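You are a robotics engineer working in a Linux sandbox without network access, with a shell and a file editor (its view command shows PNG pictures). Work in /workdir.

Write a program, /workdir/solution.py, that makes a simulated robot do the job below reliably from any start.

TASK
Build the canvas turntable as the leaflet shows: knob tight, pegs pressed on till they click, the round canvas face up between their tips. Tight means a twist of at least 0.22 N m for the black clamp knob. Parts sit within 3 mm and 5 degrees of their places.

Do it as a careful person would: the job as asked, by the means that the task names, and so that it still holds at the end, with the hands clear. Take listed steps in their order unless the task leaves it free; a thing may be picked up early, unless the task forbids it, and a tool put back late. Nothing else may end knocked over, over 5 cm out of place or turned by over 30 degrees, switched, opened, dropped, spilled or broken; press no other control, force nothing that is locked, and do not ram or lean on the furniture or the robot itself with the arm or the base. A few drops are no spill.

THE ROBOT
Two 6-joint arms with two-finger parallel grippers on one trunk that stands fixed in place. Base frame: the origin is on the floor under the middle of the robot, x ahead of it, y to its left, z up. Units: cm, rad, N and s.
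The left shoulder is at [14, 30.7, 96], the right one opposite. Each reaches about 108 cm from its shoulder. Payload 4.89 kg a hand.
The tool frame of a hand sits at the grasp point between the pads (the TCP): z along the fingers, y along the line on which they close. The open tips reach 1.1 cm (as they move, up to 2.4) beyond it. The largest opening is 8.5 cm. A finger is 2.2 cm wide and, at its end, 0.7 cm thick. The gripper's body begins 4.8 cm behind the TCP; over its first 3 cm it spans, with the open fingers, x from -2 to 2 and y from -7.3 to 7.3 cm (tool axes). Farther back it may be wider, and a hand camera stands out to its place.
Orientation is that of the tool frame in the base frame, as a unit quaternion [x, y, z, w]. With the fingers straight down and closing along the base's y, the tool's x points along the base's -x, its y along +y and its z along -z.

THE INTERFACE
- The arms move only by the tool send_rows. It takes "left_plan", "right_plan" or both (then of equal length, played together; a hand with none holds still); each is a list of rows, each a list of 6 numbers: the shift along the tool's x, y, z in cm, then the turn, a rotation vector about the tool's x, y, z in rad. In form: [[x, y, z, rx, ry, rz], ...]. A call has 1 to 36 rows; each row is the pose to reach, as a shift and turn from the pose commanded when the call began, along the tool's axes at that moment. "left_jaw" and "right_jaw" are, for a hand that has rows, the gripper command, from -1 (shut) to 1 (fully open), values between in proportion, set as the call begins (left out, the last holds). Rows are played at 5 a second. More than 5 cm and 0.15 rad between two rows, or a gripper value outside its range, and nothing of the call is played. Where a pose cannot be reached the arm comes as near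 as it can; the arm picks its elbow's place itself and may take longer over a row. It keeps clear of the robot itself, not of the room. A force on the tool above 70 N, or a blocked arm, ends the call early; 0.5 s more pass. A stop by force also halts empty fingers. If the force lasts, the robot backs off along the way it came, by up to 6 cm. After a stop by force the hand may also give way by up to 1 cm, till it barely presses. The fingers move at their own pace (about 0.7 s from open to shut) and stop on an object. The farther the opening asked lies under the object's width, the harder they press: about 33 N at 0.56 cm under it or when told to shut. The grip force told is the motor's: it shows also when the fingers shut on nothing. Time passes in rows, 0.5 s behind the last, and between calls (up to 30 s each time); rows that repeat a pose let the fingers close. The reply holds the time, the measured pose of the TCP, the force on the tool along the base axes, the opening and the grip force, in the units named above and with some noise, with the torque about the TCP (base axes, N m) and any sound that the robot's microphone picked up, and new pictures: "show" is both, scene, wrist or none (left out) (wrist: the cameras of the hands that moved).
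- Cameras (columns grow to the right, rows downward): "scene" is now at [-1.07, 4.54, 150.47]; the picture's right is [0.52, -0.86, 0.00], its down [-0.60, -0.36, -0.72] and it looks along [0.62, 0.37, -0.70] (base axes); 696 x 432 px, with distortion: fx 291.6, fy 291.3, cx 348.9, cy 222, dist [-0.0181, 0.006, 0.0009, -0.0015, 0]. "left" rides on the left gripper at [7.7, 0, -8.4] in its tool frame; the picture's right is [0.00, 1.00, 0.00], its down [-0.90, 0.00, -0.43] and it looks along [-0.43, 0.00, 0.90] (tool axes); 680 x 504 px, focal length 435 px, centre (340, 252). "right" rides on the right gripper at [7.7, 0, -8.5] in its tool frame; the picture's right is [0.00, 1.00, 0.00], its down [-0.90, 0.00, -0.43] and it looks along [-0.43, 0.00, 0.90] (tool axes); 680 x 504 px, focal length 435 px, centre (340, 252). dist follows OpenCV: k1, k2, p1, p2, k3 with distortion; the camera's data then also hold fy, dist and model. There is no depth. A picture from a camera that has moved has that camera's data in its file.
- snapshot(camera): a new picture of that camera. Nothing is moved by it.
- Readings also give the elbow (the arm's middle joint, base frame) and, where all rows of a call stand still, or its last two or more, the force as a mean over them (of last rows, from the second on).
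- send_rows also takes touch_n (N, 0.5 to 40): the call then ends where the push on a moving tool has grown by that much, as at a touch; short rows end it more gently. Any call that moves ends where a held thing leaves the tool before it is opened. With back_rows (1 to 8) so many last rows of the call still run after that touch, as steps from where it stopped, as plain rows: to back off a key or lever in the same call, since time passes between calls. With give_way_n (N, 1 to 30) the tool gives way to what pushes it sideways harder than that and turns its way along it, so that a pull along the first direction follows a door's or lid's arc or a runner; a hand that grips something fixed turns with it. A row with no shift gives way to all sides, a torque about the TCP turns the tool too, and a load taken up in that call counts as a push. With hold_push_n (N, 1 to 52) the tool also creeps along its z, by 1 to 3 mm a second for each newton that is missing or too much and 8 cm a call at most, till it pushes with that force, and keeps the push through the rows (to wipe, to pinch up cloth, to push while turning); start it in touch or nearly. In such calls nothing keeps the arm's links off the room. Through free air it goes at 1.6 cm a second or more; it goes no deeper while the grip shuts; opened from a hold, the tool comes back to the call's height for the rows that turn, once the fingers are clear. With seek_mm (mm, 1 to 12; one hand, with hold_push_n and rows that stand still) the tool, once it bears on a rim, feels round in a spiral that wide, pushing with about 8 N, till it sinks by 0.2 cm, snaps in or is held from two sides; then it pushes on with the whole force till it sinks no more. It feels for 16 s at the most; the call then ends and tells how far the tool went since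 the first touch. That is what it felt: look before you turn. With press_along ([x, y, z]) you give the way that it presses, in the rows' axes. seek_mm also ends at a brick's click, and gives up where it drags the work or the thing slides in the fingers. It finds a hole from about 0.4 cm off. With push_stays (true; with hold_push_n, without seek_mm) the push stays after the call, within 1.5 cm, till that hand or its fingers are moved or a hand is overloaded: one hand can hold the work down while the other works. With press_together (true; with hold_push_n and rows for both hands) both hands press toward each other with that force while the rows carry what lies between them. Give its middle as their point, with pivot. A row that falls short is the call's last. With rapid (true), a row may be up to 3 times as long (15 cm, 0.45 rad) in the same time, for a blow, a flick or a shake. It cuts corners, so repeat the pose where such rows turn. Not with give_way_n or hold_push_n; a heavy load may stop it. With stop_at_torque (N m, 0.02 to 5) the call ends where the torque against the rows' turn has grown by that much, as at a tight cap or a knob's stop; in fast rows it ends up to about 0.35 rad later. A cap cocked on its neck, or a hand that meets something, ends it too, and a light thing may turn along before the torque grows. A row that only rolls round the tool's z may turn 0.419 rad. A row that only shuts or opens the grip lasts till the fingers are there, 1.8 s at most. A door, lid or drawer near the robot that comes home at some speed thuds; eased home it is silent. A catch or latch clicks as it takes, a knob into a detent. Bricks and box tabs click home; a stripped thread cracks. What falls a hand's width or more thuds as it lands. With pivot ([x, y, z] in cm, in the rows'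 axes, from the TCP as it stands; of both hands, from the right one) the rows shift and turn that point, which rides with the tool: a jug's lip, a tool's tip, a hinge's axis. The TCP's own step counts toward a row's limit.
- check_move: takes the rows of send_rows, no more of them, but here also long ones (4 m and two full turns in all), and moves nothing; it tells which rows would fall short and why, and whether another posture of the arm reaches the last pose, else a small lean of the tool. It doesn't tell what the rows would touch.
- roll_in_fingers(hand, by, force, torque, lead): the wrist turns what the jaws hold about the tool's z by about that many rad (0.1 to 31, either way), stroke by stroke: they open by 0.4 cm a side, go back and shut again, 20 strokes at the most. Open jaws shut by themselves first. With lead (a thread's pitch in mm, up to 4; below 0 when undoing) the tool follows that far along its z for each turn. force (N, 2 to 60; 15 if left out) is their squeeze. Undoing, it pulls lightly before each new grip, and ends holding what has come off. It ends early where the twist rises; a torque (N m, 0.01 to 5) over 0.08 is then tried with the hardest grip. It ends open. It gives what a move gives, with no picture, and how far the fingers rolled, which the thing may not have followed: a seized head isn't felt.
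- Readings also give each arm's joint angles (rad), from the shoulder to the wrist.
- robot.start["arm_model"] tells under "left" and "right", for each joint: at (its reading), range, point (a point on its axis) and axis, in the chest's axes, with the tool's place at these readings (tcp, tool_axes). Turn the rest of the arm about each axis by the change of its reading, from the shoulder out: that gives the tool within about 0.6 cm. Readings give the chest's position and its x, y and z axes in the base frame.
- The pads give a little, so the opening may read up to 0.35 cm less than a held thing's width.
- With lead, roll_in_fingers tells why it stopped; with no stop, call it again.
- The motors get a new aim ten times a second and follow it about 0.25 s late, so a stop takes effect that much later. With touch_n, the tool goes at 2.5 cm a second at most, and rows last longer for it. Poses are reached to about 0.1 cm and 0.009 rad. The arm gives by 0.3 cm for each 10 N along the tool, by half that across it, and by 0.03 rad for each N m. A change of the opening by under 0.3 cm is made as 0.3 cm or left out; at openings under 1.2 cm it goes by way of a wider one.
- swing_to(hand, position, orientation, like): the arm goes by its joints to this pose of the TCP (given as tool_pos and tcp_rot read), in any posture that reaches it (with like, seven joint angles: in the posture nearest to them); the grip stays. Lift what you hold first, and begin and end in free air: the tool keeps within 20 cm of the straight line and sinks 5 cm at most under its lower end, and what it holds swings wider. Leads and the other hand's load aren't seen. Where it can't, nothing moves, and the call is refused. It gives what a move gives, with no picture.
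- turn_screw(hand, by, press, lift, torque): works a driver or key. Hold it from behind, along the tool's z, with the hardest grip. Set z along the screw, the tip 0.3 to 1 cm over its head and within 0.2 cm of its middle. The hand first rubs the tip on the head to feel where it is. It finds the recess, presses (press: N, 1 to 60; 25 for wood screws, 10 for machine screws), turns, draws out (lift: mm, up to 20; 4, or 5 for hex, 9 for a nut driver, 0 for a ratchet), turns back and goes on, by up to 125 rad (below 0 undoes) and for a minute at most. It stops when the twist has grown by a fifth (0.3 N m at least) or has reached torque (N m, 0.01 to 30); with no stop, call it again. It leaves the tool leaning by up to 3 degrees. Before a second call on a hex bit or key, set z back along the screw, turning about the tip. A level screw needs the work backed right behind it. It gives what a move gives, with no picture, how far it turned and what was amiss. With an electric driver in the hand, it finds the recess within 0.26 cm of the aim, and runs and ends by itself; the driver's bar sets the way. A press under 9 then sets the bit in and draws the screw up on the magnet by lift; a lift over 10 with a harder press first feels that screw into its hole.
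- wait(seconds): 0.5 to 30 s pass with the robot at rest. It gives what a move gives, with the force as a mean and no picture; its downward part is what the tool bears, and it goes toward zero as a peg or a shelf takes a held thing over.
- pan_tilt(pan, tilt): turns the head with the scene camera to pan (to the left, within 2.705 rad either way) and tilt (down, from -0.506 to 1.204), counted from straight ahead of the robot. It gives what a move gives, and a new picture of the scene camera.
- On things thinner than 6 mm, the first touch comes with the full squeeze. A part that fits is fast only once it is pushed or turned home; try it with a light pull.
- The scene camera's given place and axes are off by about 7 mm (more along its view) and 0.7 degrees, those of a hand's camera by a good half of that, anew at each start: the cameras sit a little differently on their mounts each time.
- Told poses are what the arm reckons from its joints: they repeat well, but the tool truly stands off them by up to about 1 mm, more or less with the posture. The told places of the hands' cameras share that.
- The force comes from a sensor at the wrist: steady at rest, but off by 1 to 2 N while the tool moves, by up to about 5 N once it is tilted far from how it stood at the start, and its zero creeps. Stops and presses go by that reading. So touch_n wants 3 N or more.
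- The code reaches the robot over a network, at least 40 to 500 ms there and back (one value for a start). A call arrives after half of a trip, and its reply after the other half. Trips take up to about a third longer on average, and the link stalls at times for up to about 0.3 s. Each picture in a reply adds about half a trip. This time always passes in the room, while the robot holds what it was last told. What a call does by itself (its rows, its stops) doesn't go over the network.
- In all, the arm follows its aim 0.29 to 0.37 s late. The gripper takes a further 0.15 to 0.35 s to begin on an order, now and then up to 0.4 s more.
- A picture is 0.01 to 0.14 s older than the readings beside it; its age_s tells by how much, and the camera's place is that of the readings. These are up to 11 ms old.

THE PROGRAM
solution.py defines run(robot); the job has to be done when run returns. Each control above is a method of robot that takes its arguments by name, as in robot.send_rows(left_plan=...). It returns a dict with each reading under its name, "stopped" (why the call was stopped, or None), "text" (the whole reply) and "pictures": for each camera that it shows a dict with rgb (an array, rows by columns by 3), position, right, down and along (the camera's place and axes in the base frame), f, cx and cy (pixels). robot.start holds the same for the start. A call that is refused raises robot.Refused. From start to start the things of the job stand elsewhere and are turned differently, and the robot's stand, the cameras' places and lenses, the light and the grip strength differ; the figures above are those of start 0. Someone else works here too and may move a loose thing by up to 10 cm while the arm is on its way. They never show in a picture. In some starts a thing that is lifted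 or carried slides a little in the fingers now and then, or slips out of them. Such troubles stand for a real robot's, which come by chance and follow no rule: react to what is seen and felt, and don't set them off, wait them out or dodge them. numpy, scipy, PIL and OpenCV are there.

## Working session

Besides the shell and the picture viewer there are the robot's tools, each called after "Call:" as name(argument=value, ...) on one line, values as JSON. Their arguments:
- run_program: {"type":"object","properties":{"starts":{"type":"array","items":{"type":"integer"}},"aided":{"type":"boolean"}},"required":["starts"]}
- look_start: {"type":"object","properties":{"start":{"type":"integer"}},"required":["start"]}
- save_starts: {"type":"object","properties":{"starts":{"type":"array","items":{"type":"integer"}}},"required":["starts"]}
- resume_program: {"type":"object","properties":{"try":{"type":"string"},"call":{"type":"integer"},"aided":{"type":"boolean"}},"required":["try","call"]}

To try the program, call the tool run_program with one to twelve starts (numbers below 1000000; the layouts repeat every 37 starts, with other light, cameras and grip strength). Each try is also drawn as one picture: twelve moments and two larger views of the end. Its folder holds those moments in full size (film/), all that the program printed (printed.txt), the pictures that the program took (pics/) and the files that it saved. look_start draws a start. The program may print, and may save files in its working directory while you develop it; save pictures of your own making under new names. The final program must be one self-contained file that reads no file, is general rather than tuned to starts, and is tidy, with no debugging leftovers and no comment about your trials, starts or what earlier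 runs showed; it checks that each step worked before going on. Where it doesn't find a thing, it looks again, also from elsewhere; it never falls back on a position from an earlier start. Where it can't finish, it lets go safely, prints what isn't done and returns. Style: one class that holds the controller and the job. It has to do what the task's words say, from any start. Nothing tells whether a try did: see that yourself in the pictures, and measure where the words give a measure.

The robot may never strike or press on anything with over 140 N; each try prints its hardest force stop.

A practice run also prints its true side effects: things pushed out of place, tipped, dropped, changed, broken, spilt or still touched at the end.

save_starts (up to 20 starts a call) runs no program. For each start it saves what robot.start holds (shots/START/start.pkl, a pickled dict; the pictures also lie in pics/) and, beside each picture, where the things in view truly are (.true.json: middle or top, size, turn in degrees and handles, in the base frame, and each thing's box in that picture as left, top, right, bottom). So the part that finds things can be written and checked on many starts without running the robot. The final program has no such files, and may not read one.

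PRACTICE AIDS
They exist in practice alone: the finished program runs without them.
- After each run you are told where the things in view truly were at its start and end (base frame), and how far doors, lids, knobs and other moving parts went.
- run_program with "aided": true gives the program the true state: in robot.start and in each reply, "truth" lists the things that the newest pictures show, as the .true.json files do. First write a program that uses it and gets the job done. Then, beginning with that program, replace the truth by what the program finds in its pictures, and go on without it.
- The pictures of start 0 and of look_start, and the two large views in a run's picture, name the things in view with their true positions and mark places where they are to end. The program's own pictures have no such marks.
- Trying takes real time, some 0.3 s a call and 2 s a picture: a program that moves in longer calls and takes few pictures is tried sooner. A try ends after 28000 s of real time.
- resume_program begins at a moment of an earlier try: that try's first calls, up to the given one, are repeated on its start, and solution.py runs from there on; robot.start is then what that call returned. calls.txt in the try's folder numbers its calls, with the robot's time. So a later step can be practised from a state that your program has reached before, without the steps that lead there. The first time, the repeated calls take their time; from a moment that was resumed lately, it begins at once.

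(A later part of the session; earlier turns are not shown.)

```bash
cd /workdir; sed -n 860,1174p src/b_job.py; cat src/c_dev.py; cat dev/ed.py; cat dev/lg.py
```

```text
    def seated(self, piece):
        """Looks whether the part lies in its place on the turntable, from a second side if need be."""
        name, before, others = piece[0], self.stand, self.built()
        self.pieces.append(piece)
        point = carry(self.stand, 0.5 * piece[2] * unit(piece[3]))
        point[2] = 81.2 if self.has("platter") else 78.4
        lean = 0.1 if name == "peg" else 0.0
        for aside, height in ((0, 22), (0.6, 26)):
            self.travel(viewpoint(point, self.gap_heading() + aside, height, 5))
            view = self.look()
            if self.follow(view) or self.follow(view, wide=True):
                view.blockers.append((others, self.stand))
                seat = self.place_of(piece)
                pose = sweep(view, PARTS[name].shape, seat, [0.1, 0.1, 0, lean, lean, 0])
                pose, support = fit(view, PARTS[name].shape, pose, [0.2, 0.2, 0.2, 0.03, 0.03, 0.02])
                if (support > 0.45 and gap(pose[:3, 3], seat[:3, 3]) < 0.3 and tilt_of(pose) < 0.07 + lean
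                        and abs(pose[2, 3] - seat[2, 3]) < 0.5 and face_colour(view, name, pose) > 0.3):
                    return True
            self.stand = before
        self.lost = self.place_of(self.pieces.pop())
        return False

    def add(self, name):
        """Fetches a part and puts it on; tells whether it is in its place."""
        if not self.grasp(name):
            return False
        piece, self.clicked = self.next_piece(name), False
        threaded = self.on_pin(piece)
        if not threaded:
            self.move(backed(self.tool, 4), 1.0)
            if (not self.measure_grip(self.look()) or self.held.grip[2, 2] > -0.92
                    or abs(middle_of(name, self.held.grip)[0]) > 1.6 or self.held.hold is ARM_STUD):
                self.set_down()
                return False
            if name == "platter":
                x, y, _ = self.stand[:3, 3] - self.bases["right"]
                self.stand = upright(self.stand[:3, 3], np.arctan2(y, x) - ROWS[0])
        for _ in range(4):
            if ((threaded or self.thread(piece)) and self.work_down(name)
                    and (name != "peg" or self.click_peg(piece) or threaded)):
                break
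            self.ease_off()
            if not self.held:
                self.release()
                self.lost = self.tool
                return False
            self.move(raised(self.tool, 3), 1.0)
            threaded = False
        else:
            self.set_down()
            return False
        self.ease_off()
        if name == "platter":
            self.stand = upright(self.stand[:3, 3], yaw_of(self.stand) + wrap(
                yaw_of(self.carried) - yaw_of(self.stand), np.pi / 2))
        self.release()
        if name == "knob":
            self.tighten()
            piece = (name, KNOB_HEIGHT - TABLE, 0.0, 0.0)
        return self.seated(piece)

    # The knob

    def steady_platter(self):
        """Sets the right hand's fingers loosely on both sides of the arm that points toward it."""
        x, y, _ = self.stand[:3, 3] - self.bases["right"]
        heading = np.arctan2(y, x) + wrap(yaw_of(self.stand) + ROWS[0] - np.arctan2(y, x), np.pi / 2)
        axes = fingers_down(heading, 0.9)
        tips = np.r_[self.stand[:2, 3], 81.25] - 8.4 * unit(heading)
        goal = pose_of(tips - 2.35 * axes[:, 2], axes)
        self.steadying = True
        self.move(pose_of(goal[:3, 3] - 16 * unit(heading) + 14 * UP, axes), hand="right", opening=5.0)
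        self.move(raised(goal, 3), 2.5, hand="right")
        self.move(goal, 0.5, hand="right", touch_n=5)
        if self.tools["right"][2, 3] > goal[2, 3] + 0.45:
            raise RuntimeError("the right hand can't get at the platter")
        self.set_opening(2.6, "right")

    def free_platter(self):
        if self.steadying:
            self.set_opening(5.0, "right")
            tool = self.tools["right"]
            back = -14 * unit(yaw_of(tool) + np.pi) + 14 * UP
            away = pose_of(tool[:3, 3] + back, tool[:3, :3])
            self.play(stretch(tool, raised(tool, 3), 1.5) + stretch(raised(tool, 3), away), "right")
            self.park_right_hand()
            self.steadying = False

    def roll(self, angle, step, lead=0.0, **options):
        """Turns the tool about its own axis, following a thread; tells whether it was stopped."""
        count = int(np.ceil(abs(angle) / step))
        angles = angle * np.arange(1, count + 1) / count
        return self.send([[0, 0, lead * a / (2 * np.pi), 0, 0, a] for a in angles], **options)

    def turn_left_over(self):
        """How far the left wrist can still turn clockwise."""
        return self.reading["left_joint angles"][6] + 2.8

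    def regrip_knob(self):
        self.set_opening(5.4)
        self.roll(self.turn_left_over() - 5.6, 0.39)
        self.set_opening(0)

    def tighten(self):
        """Screws the knob down, stroke by stroke, until the wrist feels the twist."""
        knob, axis = PARTS["knob"], self.stand[:3, 3]
        height = knob.seat + knob.hold.tips + finger_reach(knob.hold.width)
        self.move(pose_of(np.r_[axis[:2], height], fingers_down(self.gap_heading())), 1.0)
        self.steady_platter()
        self.regrip_knob()
        self.push(5, rows=3)
        for _ in range(14):
            if self.roll(self.turn_left_over(), 0.3, THREAD_PITCH, stop_at_torque=0.15):
                break
            self.regrip_knob()
        else:
            raise RuntimeError("the knob turns without getting tight")
        twist = 0.0
        for _ in range(25):
            if self.turn_left_over() < 0.15:
                self.regrip_knob()
            angle = np.clip(KNOB_TWIST - twist, 0.04, 0.14)
            self.send([[0, 0, 0, 0, 0, angle * share] for share in (0.3, 0.6, 1, 1, 1)])
            twist = self.reading["left_moment"][2]
            if twist > KNOB_TWIST:
                break
        else:
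            raise RuntimeError("the knob doesn't get tight")
        self.set_opening(5.6)
        self.move(raised(self.tool, 5), 2.0)
        self.free_platter()

    # The canvas

    @staticmethod
    def sideways(heading, dip=0.0):
        """Tool axes with one finger above the other, the camera on the right."""
        return fingers_down(heading, np.pi / 2 - dip) @ turn(-np.pi / 2 * UP)

    def canvas_grip(self, middle):
        """The canvas's pose in the tool, flat between the pads, with its middle about here."""
        return pose_of((middle[0], 0.8, middle[2]), self.sideways(0).T)

    def fingers_down_again(self):
        """Draws a level hand back, lifts it and swings it into its usual posture."""
        if abs(self.tool[2, 1]) > 0.8:
            back = backed(self.tool, 4.6)
            high = pose_of(np.r_[back[:2, 3], 99.0], self.sideways(np.arctan2(*back[1::-1, 2]), 0.4))
            self.play(stretch(self.tool, back, 1.0) + stretch(back, high, 2.0) + [high])
            point = np.r_[self.stand[:2, 3], 103.0]
            self.swing(pose_of(point, fingers_down(self.easy_heading(point))),
                       [-0.35, 0.1, 0, 1.8, 1.9, 1.57, 0])

    def canvas_heading(self):
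        """A heading through a gap between two pegs that keeps the wrist away from the trunk."""
        x, y, _ = self.stand[:3, 3] - self.bases["left"]
        wanted = np.arctan2(y, x) + 0.45
        off = wrap(yaw_of(self.stand) - wanted, np.pi / 2)
        return wanted + off - np.clip(off, -0.22, 0.22)

    def canvas_offset(self):
        """Measures from above where the pegs stand, and how far the canvas lies off their middle."""
        canvas = PARTS["canvas"]
        pegs = self.built([piece for piece in self.pieces if piece[0] in ("arm", "peg")])
        for aside in (0, 0.6):
            seat = upright(np.r_[self.stand[:2, 3], canvas.seat])
            self.travel(viewpoint(seat[:3, 3], self.gap_heading() + aside, 32, 3, -0.2), opening=8.5)
            view = self.look()
            view.blockers.append((model([(0, 0, 8.05, -12, 1.6)]), seat))
            stand = sweep(view, pegs, best_turn(view, pegs, self.stand), [0.3, 0.3, 0, 0, 0, 0.05])
            stand, support = fit(view, pegs, stand, [1, 1, 0, 0, 0, 0.1])
            if support > 0.45:
                self.stand, view.blockers[-1] = stand, (pegs, stand)
                pose = sweep(view, canvas.shape, seat, [0.8, 0.8, 0, 0, 0, 0])
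                pose, _ = fit(view, canvas.shape, pose, [1, 1, 0, 0, 0, 0])
                if match(view, canvas.shape, pose) > 0.15 and face_colour(view, "canvas", pose) > 0.4:
                    return (pose[:3, 3] - stand[:3, 3]) * (1, 1, 0)
        return np.full(3, np.inf)

    def pick_canvas(self):
        """Takes the canvas by its faces, from its rack or off the pegs; tells whether it is held."""
        canvas, pose = PARTS["canvas"], self.find("canvas")
        if extent(canvas.shape, pose)[1][2] < canvas.rest:
            raise RuntimeError("the canvas lies flat, where no finger gets under it")
        heading, dip = yaw_of(self.rack) - 0.09, 0.31
        if gap(pose[:3, 3], self.stand[:3, 3]) < 10:
            self.canvas_offset()
            heading, dip = self.canvas_heading(), 0.1
        slope = turn(np.cross(UP, pose[:3, 2]))
        ahead, left = slope @ unit(heading), slope @ unit(heading + np.pi / 2)
        bite = carry(pose, 0.8 * UP) - 6.25 * ahead + 0.5 * left
        goal = backed(pose_of(bite, slope @ self.sideways(heading, max(dip + ahead[2], 0))), 0.75)
        before = pose_of(-4.8 * ahead) @ goal
        start = np.r_[62.0, bite[1], 104.0]
        self.travel(pose_of(start, fingers_down(self.easy_heading(start))), opening=3.6)
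        self.swing(pose_of(np.r_[before[:2, 3], 99.0], self.sideways(heading, 0.31)),
                   [0.15, 0.7, 0, 1.6, 0.5, -2.3, -1.35])
        self.move(raised(before, 3))
        self.move(before, 0.6, touch_n=6)
        view = self.look()
        seen = sweep(view, canvas.shape, pose, [0.5, 0.5, 0.2, 0, 0, 0])
        seen, support = fit(view, canvas.shape, seen, [0.2, 0.2, 0.1, 0.01, 0.01, 0])
        if support < 0.3 or self.move(goal, 0.5, touch_n=6):
            return False
        self.set_opening(0)
        self.held = SimpleNamespace(name="canvas", grip=self.canvas_grip((0.5, 0, 6.8)), hold=canvas.hold)
        self.loose["canvas"] = []
        self.move(backed(pose_of(bite + 3.5 * UP, self.sideways(heading)), 0.75), 0.4)
        return True

    def land_canvas(self, spot):
        """Lowers the held canvas to a spot till it touches; gives how high it stays above it."""
        goal = self.holding(upright(spot, self.canvas_heading()))
        self.play([raised(self.tool, max(goal[2, 3] + 1.5 - self.tool[2, 3], 0))])
        self.move(raised(goal, 1.5), 0.5)
        self.play([raised(goal, height) for height in np.arange(1.4, -0.6, -0.12)], touch_n=3)
        return self.carried[2, 3] - spot[2]

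    def lay_canvas(self):
        """Lowers the held canvas between the tips of the pegs, feeling round if it lands on one."""
        pegs = self.built([piece for piece in self.pieces if piece[0] in ("ring", "knob", "peg")])
        self.move(raised(self.tool, 96 - self.tool[2, 3]), 1.5)
        for height in (8.0, 3.5, 1.8):
            above = np.r_[self.stand[:2, 3], PARTS["canvas"].seat + height]
            self.move(self.holding(upright(above, self.canvas_heading())), 2.5)
            view = self.look()
            self.measure_grip(view)
            stand = sweep(view, pegs, best_turn(view, pegs, self.stand) if height > 5 else self.stand,
                          [0.3, 0.3, 0.2, 0, 0, 0.03])
            stand, support = fit(view, pegs, stand, [1, 1, 0.3, 0, 0, 0.05])
            if support > 0.4:
                self.stand = upright(np.r_[stand[:2, 3], TABLE], yaw_of(stand))
        seat = np.r_[self.stand[:2, 3], PARTS["canvas"].seat] + self.canvas_aim
        spots = [seat] + [seat + radius * unit(yaw_of(self.stand) + angle) for radius in (0.3, 0.6)
                          for angle in np.pi / 4 * np.array([0, 4, 2, 6, 1, 5, 3, 7])]
        heights = []
        for spot in spots:
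            heights.append(self.land_canvas(spot))
            if heights[-1] < 0.55:
                break
        else:
            spot = spots[np.argmin(heights)]
            self.land_canvas(spot)
        for _ in range(4):
            error = (spot - self.carried[:3, 3]) * (1, 1, 0)
            if np.linalg.norm(error) < 0.05:
                break
            self.play([pose_of(error) @ self.tool] * 2)
        self.release()
        self.fingers_down_again()

    def add_canvas(self):
        """Fetches the canvas and lays it on the pegs; tells whether it is in its place."""
        if not self.pick_canvas():
            return False
        self.lay_canvas()
        offset = self.canvas_offset()
        if np.linalg.norm(offset) < 0.23:
            return True
        if np.linalg.norm(offset) < 0.6:
            self.canvas_aim -= 0.7 * offset
        self.lost = self.stand
        return False

    # The whole job

    def attempt(self, name):
        """One try at the next part; after a mishap it looks how the turntable stands now."""
        try:
            if self.add_canvas() if name == "canvas" else self.add(name):
                return True
        except (InterruptedError, LookupError) as mishap:
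            print(mishap)
        if name != "canvas":
            with suppress(RuntimeError):
                self.look_at_turntable(self.gap_heading())
        return False

    def build(self):
        self.park_right_hand()
        self.find_foot()
        self.survey()
        for _ in range(len(STEPS) + 3):
            if self.to_do[0] == "canvas":
                self.level_platter()
                self.count_pegs()
            if not any(self.attempt(self.to_do[0]) for _ in range(12)):
                break
            self.to_do.pop(0)
            if not self.to_do:
                return
        raise RuntimeError(f"the {self.to_do[0]} won't go into its place")

    def let_go(self):
        """Leaves both hands empty and clear of the work."""
        with suppress(InterruptedError):
            if self.held and self.held.name == "canvas":
                self.lay_canvas()
            elif self.held:
                self.set_down()
        self.fingers_down_again()
        self.set_opening(max(self.reading["left_opening"], 5.6))
        self.move(backed(self.tool, 6))
        self.free_platter()


def run(robot):
    builder = TurntableBuilder(robot)
    try:
        builder.build()
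        print("The turntable is built.")
    except Exception as trouble:
        print(f"Stopped: {trouble}. Not done: {', '.join(builder.to_do)}.")
        builder.let_go()


# ---- development harness (not part of the final program)
import pickle, time, traceback, sys
np.set_printoptions(precision=2, suppress=True, linewidth=200)
LOG = []; OUT = open('trace.txt', 'w'); STATE = {}
def say(*a):
    print(*a, file=OUT); OUT.flush()
def where():
    f = sys._getframe(2); names = []
    while f:
        if f.f_code.co_name in TurntableBuilder.__dict__ and f.f_code.co_name not in ('send', 'play', 'look', 'build'): names.append(f.f_code.co_name)
        f = f.f_back
    return '<'.join(names[:3])
class Proxy:
    def __init__(s, r): s.r = r; s.start = r.start; s.Refused = r.Refused; s.n = 0; s.last = r.start; s.out = open('log.pk', 'wb')
    def __getattr__(s, name):
        def call(**kw):
            s.n += 1
            if s.n > STATE.get('max', 1500): raise KeyboardInterrupt
            x = getattr(s.r, name)(**kw); w = where()
            if name == 'check_move': say(f'#{s.n} CHECK {w}', x['text'][:90])
            elif name == 'snapshot':
                pic = dict(x['pictures'][kw['camera']]); pic['png'] = cv2.imencode('.png', pic.pop('rgb'))[1]
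                b = STATE['b']
                pickle.dump(dict(n=s.n, where=w, pic=pic, truth=x.get('truth'), opening=s.last['left_opening'], state={k: v for k, v in b.__dict__.items() if k not in ('robot', 'reading')}), s.out); s.out.flush()
                STATE['truth'] = x.get('truth'); say(f'#{s.n} LOOK {w}')
            else:
                s.last = x; h = 'right' if 'right_plan' in kw else 'left'
                ex = [l[:110] for l in x['text'].split('\n') if not l.startswith(('left_', 'right_', 'chest', 'head ', 'clock', 'left joints', 'right joints'))]
                op = {k: (round(v, 2) if isinstance(v, float) else v) for k, v in kw.items() if not k.endswith('plan') and k not in ('press_along', 'position', 'orientation', 'like')}
                say(f"#{s.n} t{x['clock']} {w} n{len(kw.get(h+'_plan', []))} {op or ''} {h[0]}{x[h+'_tool_pos']} F{x[h+'_ft_force']} Mz{x[h+'_moment'][2]} w{x[h+'_opening']} j7 {x[h+'_joint angles'][6]}", *ex)
                b = STATE.get('b')
                if b and b.held and b.held.name == 'canvas':
                    p = pose_of(x['left_tool_pos'], Rotation.from_quat(x['left_tcp_rot']).as_matrix()) @ b.held.grip
                    say('      carried', short(p), 'stand', b.stand[:2, 3])
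            return x
        return call
def short(v):
    if isinstance(v, np.ndarray) and v.shape == (4, 4): return f'P{v[:3,3]} yaw{np.degrees(yaw_of(v)):.1f} tilt{np.degrees(min(tilt_of(v),np.pi-tilt_of(v))):.1f}'
    if isinstance(v, (tuple, list)): return '(' + ' '.join(short(x) for x in v) + ')'
    if isinstance(v, SimpleNamespace): return '~'
    if isinstance(v, float): return f'{v:.2f}'
    return str(v)
FITS = []
_fit = fit
def fit(*a, **k):
    r = _fit(*a, **k); FITS.append(r[1]); return r
def tr(name):
    t = STATE.get('truth') or []
    return [(x['centre'], x['yaw'], x['tilt']) for x in t if x['name'].endswith(' ' + name)]
def spy(name, extra=None):
    f = getattr(TurntableBuilder, name)
    def g(self, *a, **k):
        n = len(FITS); r = f(self, *a, **k)
        say('   ', name, short(a), '->', short(r), 'sup', np.array(FITS[n:][-4:]), extra(self, a, r) if extra else '')
        return r
    setattr(TurntableBuilder, name, g)
def grip_info(s, a, r):
    g = s.held.grip; p = a[0].tool @ g; t = min(tr(s.held.name) or [([0, 0, 0],)], key=lambda x: np.linalg.norm(x[0] - p[:3, 3]))
    return f'grip {g[:3,3]} tilt {np.degrees(g[:3,2]).round(1)[:2] if s.held.name!="canvas" else np.degrees(g[:3,2]).round(1)[::2]} at {p[:3,3]} true {t}'
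spy('measure_grip', grip_info); spy('follow', lambda s, a, r: f'{short(s.stand)} true {tr("foot")} {tr("platter") if s.has("platter") else ""}')
spy('find', lambda s, a, r: min(tr(a[0]) or [([0, 0, 0],)], key=lambda x: np.linalg.norm(x[0] - r[:3, 3])))
spy('target'); spy('work_down', lambda s, a, r: round(s.carried[2, 3], 2)); spy('seated', lambda s, a, r: tr(a[0][0])); spy('grasp'); spy('pick_canvas'); spy('make_room'); spy('level_platter', lambda s, a, r: tr('peg')); spy('shift_canvas'); spy('set_down'); spy('canvas_offset', lambda s, a, r: (tr('canvas'), tr('peg')))
spy('calibrate', lambda s, a, r: f'{s.mount[:3,3]} {np.degrees(Rotation.from_matrix(s.mount[:3,:3]).as_rotvec())}')
spy('survey', lambda s, a, r: {k: [p[:3, 3].round(1).tolist() for p in v] for k, v in s.loose.items()})
def summary(name):
    f = getattr(TurntableBuilder, name)
    def g(self, *a):
        r = f(self, *a); line = f"{a[0] if a else 'canvas'}{'' if r else ' FAILED'}@{self.robot.n}"; say('=====', line); print(line, end=' ')
        pickle.dump({k: v for k, v in self.__dict__.items() if k not in ('robot', 'reading')}, open(f'state{self.robot.n}.pkl', 'wb'))
        return r
    setattr(TurntableBuilder, name, g)
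summary('attempt')
_init = TurntableBuilder.__init__
def __init(self, robot):
    _init(self, robot); STATE['b'] = self
TurntableBuilder.__init__ = __init
_run = run
def run(robot):
    try: _run(Proxy(robot))
    except BaseException: say(traceback.format_exc()); print(traceback.format_exc()[-600:])
DEFAULTS = {'shoulder': np.array([6.0, 42.0, 96.0]), 'blocked': [], 'wall': 22.5, 'canvas_aim': np.zeros(3)}
CHAOS = {}
_play = TurntableBuilder.play
def play(self, path, hand='left', opening=None, **options):
    w = where()
    if CHAOS and 'truth' in self.robot.start and self.held and hand == 'left' and len(path) > 6 and not hasattr(self.held, 'fate') and ('travel' in w or (w.startswith('move<lay_canvas') and gap(path[0][:3, 3], path[-1][:3, 3]) > 5)):
        rng = CHAOS.setdefault('rng', np.random.default_rng(int(1000 * sum(self.robot.start['pictures']['left']['position'])) + int(self.robot.start['pictures']['left']['rgb'].sum()) + CHAOS.get('seed', 0)))
        name = self.held.name; self.held.fate = True
        if name not in CHAOS.setdefault('done', []) and rng.random() < CHAOS.get(name, 0):
            CHAOS['done'].append(name)
            k = int(rng.integers(0, len(path) - 3)); held = self.held
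            if k: _play(self, path[:k])
            self.held = None; say('    DROP', name, 'at row', k, 'of', len(path)); print(f'DROP@{self.robot.n}', end=' ')
            _play(self, path[k:k + 3], opening=held.hold.width + 0.7); self.set_opening(0)
            self.held = held; self.take(self.reading)
    return _play(self, path, hand, opening, **options)
TurntableBuilder.play = play
def sub(s,a,b,n=1):
    assert s.count(a)>=1, a
    assert n is None or s.count(a)==n, (a,s.count(a))
    return s.replace(a,b)
def load(): return open('/workdir/src/a_vision.py').read(), open('/workdir/src/b_job.py').read()
def store(a,b): open('/workdir/src/a_vision.py','w').write(a); open('/workdir/src/b_job.py','w').write(b)
def block(s,start,end,new):
    i=s.index(start); j=s.index(end,i); return s[:i]+new+s[j:]
import pickle, sys, numpy as np, cv2
sys.path.insert(0,'/workdir')
def logs(run):
    out={}
    with open(f'/workdir/runs/{run}/log.pk','rb') as f:
        while True:
            try: e=pickle.load(f)
            except EOFError: break
            out[e['n']]=e
    return out
def rgb(e): return cv2.imdecode(e['pic']['png'],1)
def crop(e,point,half,scale):
    p=e['pic']; R=np.c_[p['right'],p['down'],p['along']]; cam=np.eye(4); cam[:3,:3]=R; cam[:3,3]=p['position']-convert(e['state'])['offset']; cam=cam@e['state']['mount']
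    l=(np.array(point)-cam[:3,3])@cam[:3,:3]; u=l[:2]/l[2]*p['f']+(p['cx'],p['cy'])
    M=np.array([[scale,0,half*scale-u[0]*scale],[0,scale,half*scale-u[1]*scale]])
    return cv2.warpAffine(rgb(e),M,(2*half*scale,2*half*scale),flags=cv2.INTER_CUBIC)
def save(ims,name='/workdir/v.png',cols=3):
    h=max(i.shape[0] for i in ims); w=max(i.shape[1] for i in ims); rows=(len(ims)+cols-1)//cols
    o=np.zeros((rows*h,min(cols,len(ims))*w,3),np.uint8)
    for k,i in enumerate(ims): o[k//cols*h:k//cols*h+i.shape[0],k%cols*w:k%cols*w+i.shape[1]]=i
    cv2.imwrite(name,o[...,::-1])
import importlib.util
def module():
    src=open('/workdir/src/a_vision.py').read()+open('/workdir/src/b_job.py').read()
    import types; m=types.ModuleType('sol'); exec(compile(src,'sol','exec'),m.__dict__); return m
S=module()
np.set_printoptions(precision=2,suppress=True,linewidth=200)
def V(e):
    p=dict(e['pic']); p['rgb']=rgb(e); st=e['state']
    convert(st)
    return S.view_of(p,st['offset'],st['mount'],e['opening'])
def convert(st):
    if 'offset' not in st:
        st['offset']=(st['bracket'][:3,3]-S.CAMERA_PLACE)*(-1,1,-1)
        st['mount']=S.pose_of(S.CAMERA_AXES.T@(0,0,-st['offset'][2]))@st['mount']
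    if st.get('held') is not None and not hasattr(st['held'],'hold'): st['held'].hold=S.PARTS[st['held'].name].hold
    for k in ('held',):
        h=st.get(k)
        if h is not None and not hasattr(h.hold,'depth'): h.hold=S.PARTS[h.name].hold if abs(h.hold.width-S.PARTS[h.name].hold.width)<0.01 else S.PEG_ENDS
    if 'rails' not in st and st.get('homes'):
        arms=st['homes']['arm']; y=S.yaw_of(st['rack'])
        st['rails']=S.upright(np.r_[np.median([S.carry(p,(0.9,0,0)) for p in arms],0)[:2],74.0],y+np.median([S.wrap(S.yaw_of(p)-y,np.pi) for p in arms]))
    return st
def builder(st):
    b=S.TurntableBuilder.__new__(S.TurntableBuilder); b.__dict__.update({'shoulder': np.array([6.0, 42.0, 96.0]), 'blocked': [], 'wall': 22.5}); b.__dict__.update(convert(st)); return b
def overlay(e,v,items,point,half,scale):
    im=crop(e,point,half,scale); u=S.project(v,np.array(point,float))
    for shape,pose in items:
        px,nm,_=S.edge_samples(v,shape,pose)
        for p in (px-u+half)*scale: cv2.circle(im,(int(round(p[0])),int(round(p[1]))),1,(0,255,0),-1)
    return im
def bright(im,g=0.6): return (255*(im/255.)**g).astype(np.uint8)
```

```bash
cd /workdir; sed -n 1,400p src/a_vision.py
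```

```text
"""Builds the canvas turntable with the left hand; the right hand only steadies the platter.

Lengths are in cm, angles in rad, forces in N.  A pose is a 4 x 4 matrix.  Every part is found by
its colour and measured by fitting the edges of its model to a picture of the left hand's camera.
"""
from contextlib import suppress
from itertools import product
from types import SimpleNamespace

import cv2
import numpy as np
from scipy.ndimage import gaussian_filter1d, maximum_filter
from scipy.optimize import least_squares
from scipy.spatial.transform import Rotation

# ---------------------------------------------------------------------------------------- geometry

UP = np.array([0.0, 0.0, 1.0])
CAMERA_PLACE = np.array([7.69, 0.0, -8.455])
CAMERA_AXES = Rotation.from_euler("YZ", [-0.4458, np.pi / 2]).as_matrix()


def pose_of(position=(0, 0, 0), axes=np.eye(3)):
    pose = np.eye(4)
    pose[:3, :3], pose[:3, 3] = axes, position
    return pose


def turn(vector):
    return Rotation.from_rotvec(vector).as_matrix()


def upright(position, yaw=0.0):
    return pose_of(position, turn(yaw * UP))


def carry(pose, points):
    return np.asarray(points) @ pose[:3, :3].T + pose[:3, 3]


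def unit(angle):
    return np.array([np.cos(angle), np.sin(angle), 0.0])


def wrap(angle, period=2 * np.pi):
    return (angle + period / 2) % period - period / 2


def yaw_of(pose):
    return np.arctan2(pose[1, 0], pose[0, 0])


def tilt_of(pose):
    return np.arccos(np.clip(pose[2, 2], -1, 1))


def gap(a, b):
    """Level distance of two points."""
    return np.hypot(a[0] - b[0], a[1] - b[1])


def fingers_down(heading, lean=0.0):
    """Tool axes with the camera facing `heading` and the fingers leaning that way by `lean`."""
    return turn(heading * UP) @ turn([0, -lean, 0]) @ np.diag([-1.0, 1.0, -1.0])


def finger_reach(opening):
    """How far the fingertips stand beyond the TCP."""
    return 2.4 - 5.7 * (1 - np.sqrt(1 - ((opening / 2 - 0.55) / 5.7) ** 2))


def raised(pose, height):
    return pose_of(pose[:3, 3] + height * UP, pose[:3, :3])


def backed(tool, distance):
    """The tool pose drawn back along its fingers."""
    return tool @ pose_of(-distance * UP)


def turned(pose, vector, point):
    """The pose turned by a rotation vector about a point."""
    return pose_of(point, turn(vector)) @ pose_of(-np.asarray(point)) @ pose


def stretch(start, goal, step=4.0, swing=0.0):
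    """Poses along the line from start to goal, which first turn by `swing` about the vertical."""
    shift, axes = goal[:3, 3] - start[:3, 3], start[:3, :3]
    rest = Rotation.from_matrix((turn(swing * UP) @ axes).T @ goal[:3, :3]).as_rotvec()
    count = np.ceil(max(np.linalg.norm(shift) / step, (abs(swing) + np.linalg.norm(rest)) / 0.135) - 1e-6)
    return [pose_of(start[:3, 3] + s * shift, turn(s * swing * UP) @ axes @ turn(s * rest))
            for s in np.arange(1, count + 1) / max(count, 1)]


def way_up(tool, level, back=5):
    """Two tool poses on the way to a level: drawn back along the fingers, then up and not leaning."""
    distance = max(level - tool[2, 3], 0) / -tool[2, 2]
    if tool[2, 2] < -0.95:
        return 2 * [backed(tool, distance)]
    out = backed(tool, min(distance, back))
    return out, pose_of(np.r_[out[:2, 3], max(level, out[2, 3])], fingers_down(yaw_of(tool) + np.pi))


def viewpoint(point, heading, height, ahead, lean=0.0):
    """The tool pose that puts the camera `height` above a point and `ahead` behind it."""
    axes = fingers_down(heading, lean)
    return pose_of(point + height * UP - ahead * unit(heading) - axes @ CAMERA_PLACE, axes)


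# ------------------------------------------------------------------------------------------ models


def model(posts=(), rings=(), slabs=()):
    """Upright cylinders (x, y, r, z0, z1), level circles (x, y, r, z), boxes (yaw, low, high)."""
    return SimpleNamespace(posts=list(posts), rings=list(rings), slabs=list(slabs))


def joined(*pieces):
    """One model of several, each given as (model, height, radius, bearing)."""
    whole = model()
    for piece, z, radius, yaw in pieces:
        pose, shift = upright(radius * unit(yaw), yaw), np.array([radius, 0, z])
        for x, y, r, z0, z1 in piece.posts:
            whole.posts.append((*carry(pose, [x, y, 0])[:2], r, z0 + z, z1 + z))
        for x, y, r, z0 in piece.rings:
            whole.rings.append((*carry(pose, [x, y, 0])[:2], r, z0 + z))
        whole.slabs += [(yaw, low + shift, high + shift) for _, low, high in piece.slabs]
    return whole


def finger_model(opening):
    """Rough boxes round the fingers and their links, in the tool's frame."""
    half, tip = opening / 2, finger_reach(opening)
    boxes = [(1.2, half - 0.08, half + 0.9, 0.05), (1.2, half, half + 1.6, -1.0),
             (1.7, half + 0.2, half + 2.8, -3.0), (2.0, half + 0.2, 7.5, -4.6)]
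    return model(slabs=[(yaw, np.array([-x, y0, -9.0]), np.array([x, y1, tip + end]))
                        for x, y0, y1, end in boxes for yaw in (0, np.pi)])


TABLE, BOARD = 74.0, 74.9
QUARTERS = np.pi / 2 * np.arange(4)
ROWS = np.pi / 4 + QUARTERS
PINS = [radius * unit(row)[:2] for row in ROWS for radius in (3.8, 5.8)]
ARM_RADIUS, STUD_RADIUS = 4.8, 8.3


def hold(width, tips, middle, along=0.0):
    """A way to hold a part: its width there, the height of the fingertips, and the hold's middle."""
    return SimpleNamespace(width=width, span=width + 1.4, tips=tips, depth=middle - tips,
                           middle=np.array([along, 0.0, middle]))


def part(shape, rest, face, colour, held_by=None, seat=0.0, pin=0.0):
    """A model with its origin at the middle of its underside, and what the job needs to know.

    rest: its height as laid out; face: (inner radius, outer radius, height) of the face it is known
    by; colour: ranges of hue, chroma and lightness of that face; seat, pin: its height on the
    turntable, and the top of the pin that it goes over.
    """
    return SimpleNamespace(shape=shape, rest=rest, face=face, colour=colour, hold=held_by,
                           seat=seat, pin=pin)


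ANY = (-9, 9)
PARTS = {
    "foot": part(model([(0, 0, 7.5, 0, 1.2), (0, 0, 0.6, 3.0, 6.25)], [(0, 0, 0.44, 6.4)]),
                 TABLE, (2.5, 7.5, 1.2), ((2.9, 4.1), (0.1, 9), ANY)),
    "washer": part(model([(0, 0, 1.78, 0, 0.4)], [(0, 0, 0.7, 0.4)]),
                   75.7, (0.9, 1.8, 0.4), ((0.77, 1.05), (0.45, 9), ANY), hold(3.6, -0.05, 0.2), 77.0, 80.4),
    "bearing": part(model([(0, 0, 1.58, 0, 1.0)], [(0, 0, r, 1.0) for r in (0.68, 0.91, 1.37)]),
                    BOARD, (0.95, 1.6, 1.0), ((-0.45, 0.5), (0.1, 9), ANY), hold(3.2, 0.2, 0.6), 77.4, 80.4),
    "platter": part(model([(0, 0, 6.98, 2.2, 2.8), (0, 0, 1.3, 2.8, 4.68), (0, 0, 0.39, 4.7, 5.95)]
                          + [(x, y, 0.29, 2.8, 3.88) for x, y in PINS]),
                    75.7, (1.5, 7.0, 2.8), (ANY, (0, 0.14), (-0.6, 9)), hold(2.6, 3.05, 3.9), 78.4, 80.4),
    "arm": part(model([(3.5, 0, 0.3, 0.8, 1.7)], [(x, 0, 0.33, z) for x in (-1, 1) for z in (0, 0.8)],
                      [(0, np.array([-3.2, -1.1, 0]), np.array([5.0, 1.1, 0.8]))]),
                75.7, (0, 1.1, 0.8), ((4.6, 5.45), (0.3, 9), ANY), hold(2.2, 0.08, 0.4), 81.2, 82.4),
    "ring": part(model([(0, 0, 2.89, 0, 1.2)], [(0, 0, 1.36, 1.2)]),
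                 BOARD, (1.6, 2.9, 1.2), ((1.06, 1.4), (0.55, 9), ANY), hold(5.8, 0.2, 0.7), 82.0, 83.1),
    "knob": part(model([(0, 0, 2.05, 0.56, 1.8), (0, 0, 1.8, 0, 0.56)], [(0, 0, 0.41, z) for z in (0, 1.8)]),
                 BOARD, (0.6, 2.08, 1.8), (ANY, (0, 0.16), (-9, -0.55)), hold(4.1, 0.5, 1.2), 84.0, 84.5),
    "peg": part(model([(0, 0, 1.2, 0, 3.7)], [(0, 0, 0.3, 4.7)]),
                BOARD, (0, 1.2, 3.7), ((0.45, 0.88), (0.55, 9), ANY), hold(2.4, 1.0, 2.1), 82.0, 83.0),
    "canvas": part(model([(0, 0, 7.6, 0, 1.6)]),
                   78.9, (0, 7.6, 1.6), (ANY, (0, 0.12), (-0.6, 9)), hold(1.6, 0.0, 0.8), 85.7, 86.7),
}
PEG_ENDS, ARM_STUD, ARM_FACES = hold(4.7, 1.35, 2.35), hold(0.6, 0.92, 1.3, along=3.5), hold(0.8, 0.1, 0.4)
CANVAS_RIM = model([(0, 0, 7.6, 0, 1.2)], [(0, 0, 7.6, 1.33), (0, 0, 7.6, 1.48), (0, 0, 7.48, 1.6)])

# The canvas's rack, and the bounds of the room that the hand may use, from the middle of the rack:
# the leaflet, which leans back, the bench on the right, and the board.
# The boards, and what bears parts on them, are drawn a little low: the fingertips go that far down.
RACK = model(slabs=[(yaw, np.array([-7, 3.6, 0]), np.array([7, 4.4, 4.9])) for yaw in (0, np.pi)])
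BOUNDS = model(slabs=[(0, np.array([x, -90, 0]), np.array([90, 120, z]))
                      for x, z in ((16, 7), (19.5, 15), (24, 40))]
               + [(0, np.array([-90, -90, 0]), np.array([90, -16, 12])),
                  (0, np.array([-23.4, -12, 0]), np.array([8.6, 12, 0.55]))])

# The board with the arms' rails and the posts for washer and platter, from the middle of the rails.
RAILS = model([(x, y, r, 0, z) for x, y in ((15.5, 8.75), (16.5, -3.55)) for r, z in ((1.2, 1.4), (0.6, 2.2))],
              slabs=[(yaw, np.array([2.5, -10.4, 0]), np.array([3.3, 10.4, 1.4])) for yaw in (0, np.pi)]
              + [(0, np.array([-7.5, -12, 0]), np.array([24.5, 12, 0.55]))])


def extent(shape, pose):
    """The low and the high corner of the upright box round a model."""
    points = [r * unit(angle) + (x, y, z) for x, y, r, *heights in shape.posts for z in heights
              for angle in np.arange(0, 6.28, 0.2)]
    points += [turn(yaw * UP) @ corner for yaw, *ends in shape.slabs for corner in product(*zip(*ends))]
    points = carry(pose, points)
    return points.min(0), points.max(0)


def distance_to(shape, points):
    """How far points lie outside a model (below 0: inside), in the model's frame."""
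    beyond = [np.c_[np.hypot(*(points[:, :2] - (x, y)).T) - r,
                    np.maximum(z0 - points[:, 2], points[:, 2] - z1)] for x, y, r, z0, z1 in shape.posts]
    for yaw, low, high in shape.slabs:
        local = points @ turn(yaw * UP)
        beyond.append(np.maximum(low - local, local - high))
    return np.min([np.linalg.norm(np.maximum(b, 0), axis=1) + np.minimum(b.max(1), 0) for b in beyond], 0)


def hand_balls(tool, opening, across):
    """Balls (x, y, z, r) that outline the fingers, hand, camera and wrist; across: the elbow's axis."""
    half, tip = opening / 2, finger_reach(opening)
    balls = np.array([(share * x, side * (half + out), tip - back, 0)
                      for x, out, back in ((1.1, 0, 0), (1.1, 0.8, 0), (1.1, 1.5, 1.5), (1.4, 2.4, 3.2),
                                           (1.9, 3.6, 5), (2.0, 4.5, 7))
                      for share in (-1, -0.5, 0, 0.5, 1) for side in (-1, 1)]
                     + [(8.2, 0, -9.4, 2.9), (0, 0, -9.5, 4.2), (0, 0, -16, 4.2), (0, 0, -24.2, 6)])
    balls[:, :3] = carry(tool, balls[:, :3])
    link = np.cross(across, tool[:3, 2])
    joint = balls[-1] + np.r_[10 * link / np.linalg.norm(link), 0]
    return np.vstack([balls, joint, joint + np.r_[12.7 * across, 0]])


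def hidden(shape, points, eye, margin=-0.04):
    """Which of the points the model hides from the eye, all in the model's frame."""
    rays = eye - points + 1e-9
    result = np.zeros(len(points), bool)
    for x, y, r, z0, z1 in shape.posts:
        ends = (np.array([[z0 - margin], [z1 + margin]]) - points[:, 2]) / rays[:, 2]
        near, far = np.maximum(ends.min(0), 0), np.minimum(ends.max(0), 1)
        off, level = points[:, :2] - (x, y), rays[:, :2]
        along = np.clip(-(off * level).sum(1) / (level * level).sum(1), near, far)
        result |= (far > near) & (np.hypot(*(off + along[:, None] * level).T) < r + margin)
    for yaw, low, high in shape.slabs:
        axes = turn(yaw * UP)
        ends = (np.array([low - margin, high + margin])[:, None] - points @ axes) / (rays @ axes)
        result |= np.maximum(ends.min(0).max(1), 0) < np.minimum(ends.max(0).min(1), 1)
    return result


def outline(shape, eye, spacing):
    """Points and directions along those edges of the model that the eye can see."""
    circles, lines, points, ways = list(shape.rings), [], [], []
    for x, y, r, z0, z1 in shape.posts:
        circles += [(x, y, r, z0), (x, y, r, z1)]
        distance = gap(eye, (x, y))
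        if distance > 1.5 * r:
            for side in (-1, 1):
                angle = np.arctan2(eye[1] - y, eye[0] - x) + side * np.arccos(r / distance)
                foot = np.array([x, y, 0]) + r * unit(angle)
                lines.append((foot + z0 * UP, foot + z1 * UP))
    for yaw, low, high in shape.slabs:
        corners = [turn(yaw * UP) @ [a[0], b[1], 0]
                   for a, b in ((low, low), (high, low), (high, high), (low, high))]
        lines += [(corners[i - 1] + z * UP, corners[i] + z * UP)
                  for i in range(4) for z in (low[2], high[2])]
    for x, y, r, z in circles:
        angles = np.linspace(0, 2 * np.pi, int(np.clip(6.3 * r / spacing, 14, 90)), endpoint=False)
        c, s = np.cos(angles), np.sin(angles)
        points.append(np.c_[x + r * c, y + r * s, z + 0 * c])
        ways.append(np.c_[-s, c, 0 * c])
    for a, b in lines:
        length = np.linalg.norm(b - a)
        seen = np.linalg.norm(np.cross(b - a, eye - a)) / np.linalg.norm(eye - a)
        count = int(min(seen / spacing, 30))
        points.append(a + np.outer((np.arange(count) + 0.5) / max(count, 1), b - a))
        ways.append(np.tile((b - a) / length, (count, 1)))
    points, ways = np.vstack(points), np.vstack(ways)
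    shown = ~hidden(shape, points, eye)
    return points[shown], ways[shown]


# ------------------------------------------------------------------------------------------ vision


def view_of(picture, offset, mount, opening):
    """A picture of the left hand's camera, with its colours and edges worked out.

    offset: how far the camera's told places lie off the tool's readings; mount: the camera's true
    pose, seen from the told one.
    """
    axes = Rotation.from_matrix(np.c_[picture["right"], picture["down"], picture["along"]]).as_matrix()
    told = pose_of(picture["position"] - offset, axes)
    tool = told @ np.linalg.inv(pose_of(CAMERA_PLACE, CAMERA_AXES))
    smooth = cv2.GaussianBlur(picture["rgb"].astype(np.float32), (0, 0), 0.8)
    logs = np.log(smooth + 8)
    tone = np.dstack([logs[..., 0] - logs[..., 1], logs[..., 1] - logs[..., 2], logs.mean(2)])
    grey = (np.abs(tone[..., :2]).max(2) < 0.17) & (tone[..., 2] > 4.2) & (smooth.max(2) < 245)
    if grey.mean() > 0.02:
        tone -= np.median(tone[grey], 0)
    else:
        tone -= (0, 0.04, np.median(tone[..., 2]))
    colour = np.dstack([np.arctan2(tone[..., 1], tone[..., 0]),
                        np.hypot(tone[..., 0], tone[..., 1]), tone[..., 2]])
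    slopes = slopes_of(24 * np.sqrt(smooth + 4))
    noise = max(np.median(np.sqrt((slopes ** 2).sum((2, 3)))), 0.8)
    return SimpleNamespace(told=told, camera=told @ mount, tool=tool, f=picture["f"],
                           centre=np.array([picture["cx"], picture["cy"]]), smooth=smooth,
                           colour=colour, slopes=slopes, noise=noise, edges=edges_of(slopes, noise),
                           blockers=[(finger_model(opening), tool)])


def slopes_of(image):
    return np.stack([cv2.Sobel(image, cv2.CV_32F, 1, 0) / 8,
                     cv2.Sobel(image, cv2.CV_32F, 0, 1) / 8], -1)


def edges_of(slopes, noise):
    """Edge strength (0 to 1) and doubled edge angle of each pixel, as a complex number."""
    doubled = ((slopes[..., 0] + 1j * slopes[..., 1]) ** 2).sum(2)
    return doubled / (np.abs(doubled) + (3 * noise) ** 2)


def project(view, points):
    local = (points - view.camera[:3, 3]) @ view.camera[:3, :3]
    return local[..., :2] / np.maximum(local[..., 2:], 0.1) * view.f + view.centre


def in_sight(view, points):
    """Which points lie in the picture and aren't behind the fingers or what they hold."""
    pixels = project(view, points)
    result = ((pixels > 3) & (pixels < np.array(view.edges.shape[::-1]) - 4)).all(1)
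    for shape, pose in view.blockers:
        back = np.linalg.inv(pose)
        result &= ~hidden(shape, carry(back, points), carry(back, view.camera[:3, 3]), 0.04)
    return result


def painted(view, colour):
    """Which pixels have this colour."""
    (first, last), chroma, light = colour
    hue, strength, lightness = np.moveaxis(view.colour, 2, 0)
    return (((hue - first) % (2 * np.pi) < last - first) & (strength >= chroma[0])
            & (strength < chroma[1]) & (lightness > light[0]) & (lightness < light[1]))


def edge_samples(view, shape, pose):
    """The model's visible edge points: pixels, normals, and the pixels' change with the pose."""
    eye = carry(np.linalg.inv(pose), view.camera[:3, 3])
    points, ways = outline(shape, eye, 3.5 * np.linalg.norm(eye) / view.f)
    points, ways = carry(pose, points), ways @ pose[:3, :3].T
    shown = in_sight(view, points)
    points, ways = points[shown], ways[shown]
    pixels = project(view, points)
    along = project(view, points + 0.01 * ways) - pixels
    normals = along[:, ::-1] * (1, -1) / (np.hypot(*along.T)[:, None] + 1e-12)
    moves = [axis + 0 * points for axis in pose[:3, :3].T]
    moves += [np.cross(axis, points - pose[:3, 3]) for axis in pose[:3, :3].T]
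    change = np.stack([project(view, points + 1e-3 * move) - pixels for move in moves], -1) / 1e-3
    return pixels, normals, change


def nudged(pose, step):
    return pose @ pose_of(step[:3], turn(step[3:]))


def sweep(view, shape, pose, spans):
    """The pose on a grid within ±spans (the model's x, y, z and turns) whose edges match best."""
    pixels, normals, change = edge_samples(view, shape, pose)
    if len(pixels) < 15:
        return pose
    some = slice(None, None, 1 + len(pixels) // 260)
    pixels, normals, change = pixels[some], normals[some], change[some]
    speed = np.sqrt((change ** 2).sum(1).mean(0))
    counts = np.ceil(np.asarray(spans) * speed / 1.5)
    while np.prod(2 * counts + 1) > 9000:
        counts = np.floor(counts * 0.9)
    ticks = [np.linspace(-span, span, 2 * int(n) + 1) * (n > 0) for span, n in zip(spans, counts)]
    steps = np.stack(np.meshgrid(*ticks), -1).reshape(-1, 6)
    moved = (pixels[..., None] + change @ steps.T + 0.5).astype(int)
    rows, columns = view.edges.shape
    found = view.edges[moved[:, 1].clip(0, rows - 1), moved[:, 0].clip(0, columns - 1)]
    score = ((normals[:, 0] - 1j * normals[:, 1]) ** 2 @ found).real
    return nudged(pose, steps[score.argmax()])


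def edge_offsets(view, pixels, normals, reach):
    """How far along each normal the likeliest edge lies, and how clear it is (0 to 1)."""
    offsets = np.arange(-reach - 1, reach + 1.1, 0.5)
    spots = (pixels[:, None] + offsets[:, None] * normals[:, None]).astype(np.float32)
    slopes = [cv2.remap(np.ascontiguousarray(view.slopes[..., i]), spots[..., 0], spots[..., 1],
                        cv2.INTER_CUBIC) for i in (0, 1)]
    across = np.linalg.norm(slopes[0] * normals[:, :1, None] + slopes[1] * normals[:, 1:, None], axis=2)
    left, middle, right = across[:, :-2], across[:, 1:-1], across[:, 2:]
    clear = middle ** 2 / (middle ** 2 + (3 * view.noise) ** 2) * (middle > left) * (middle >= right)
    best = (clear * middle ** 0.25 * np.exp(-0.5 * (offsets[1:-1] / reach) ** 2)).argmax(1)
```

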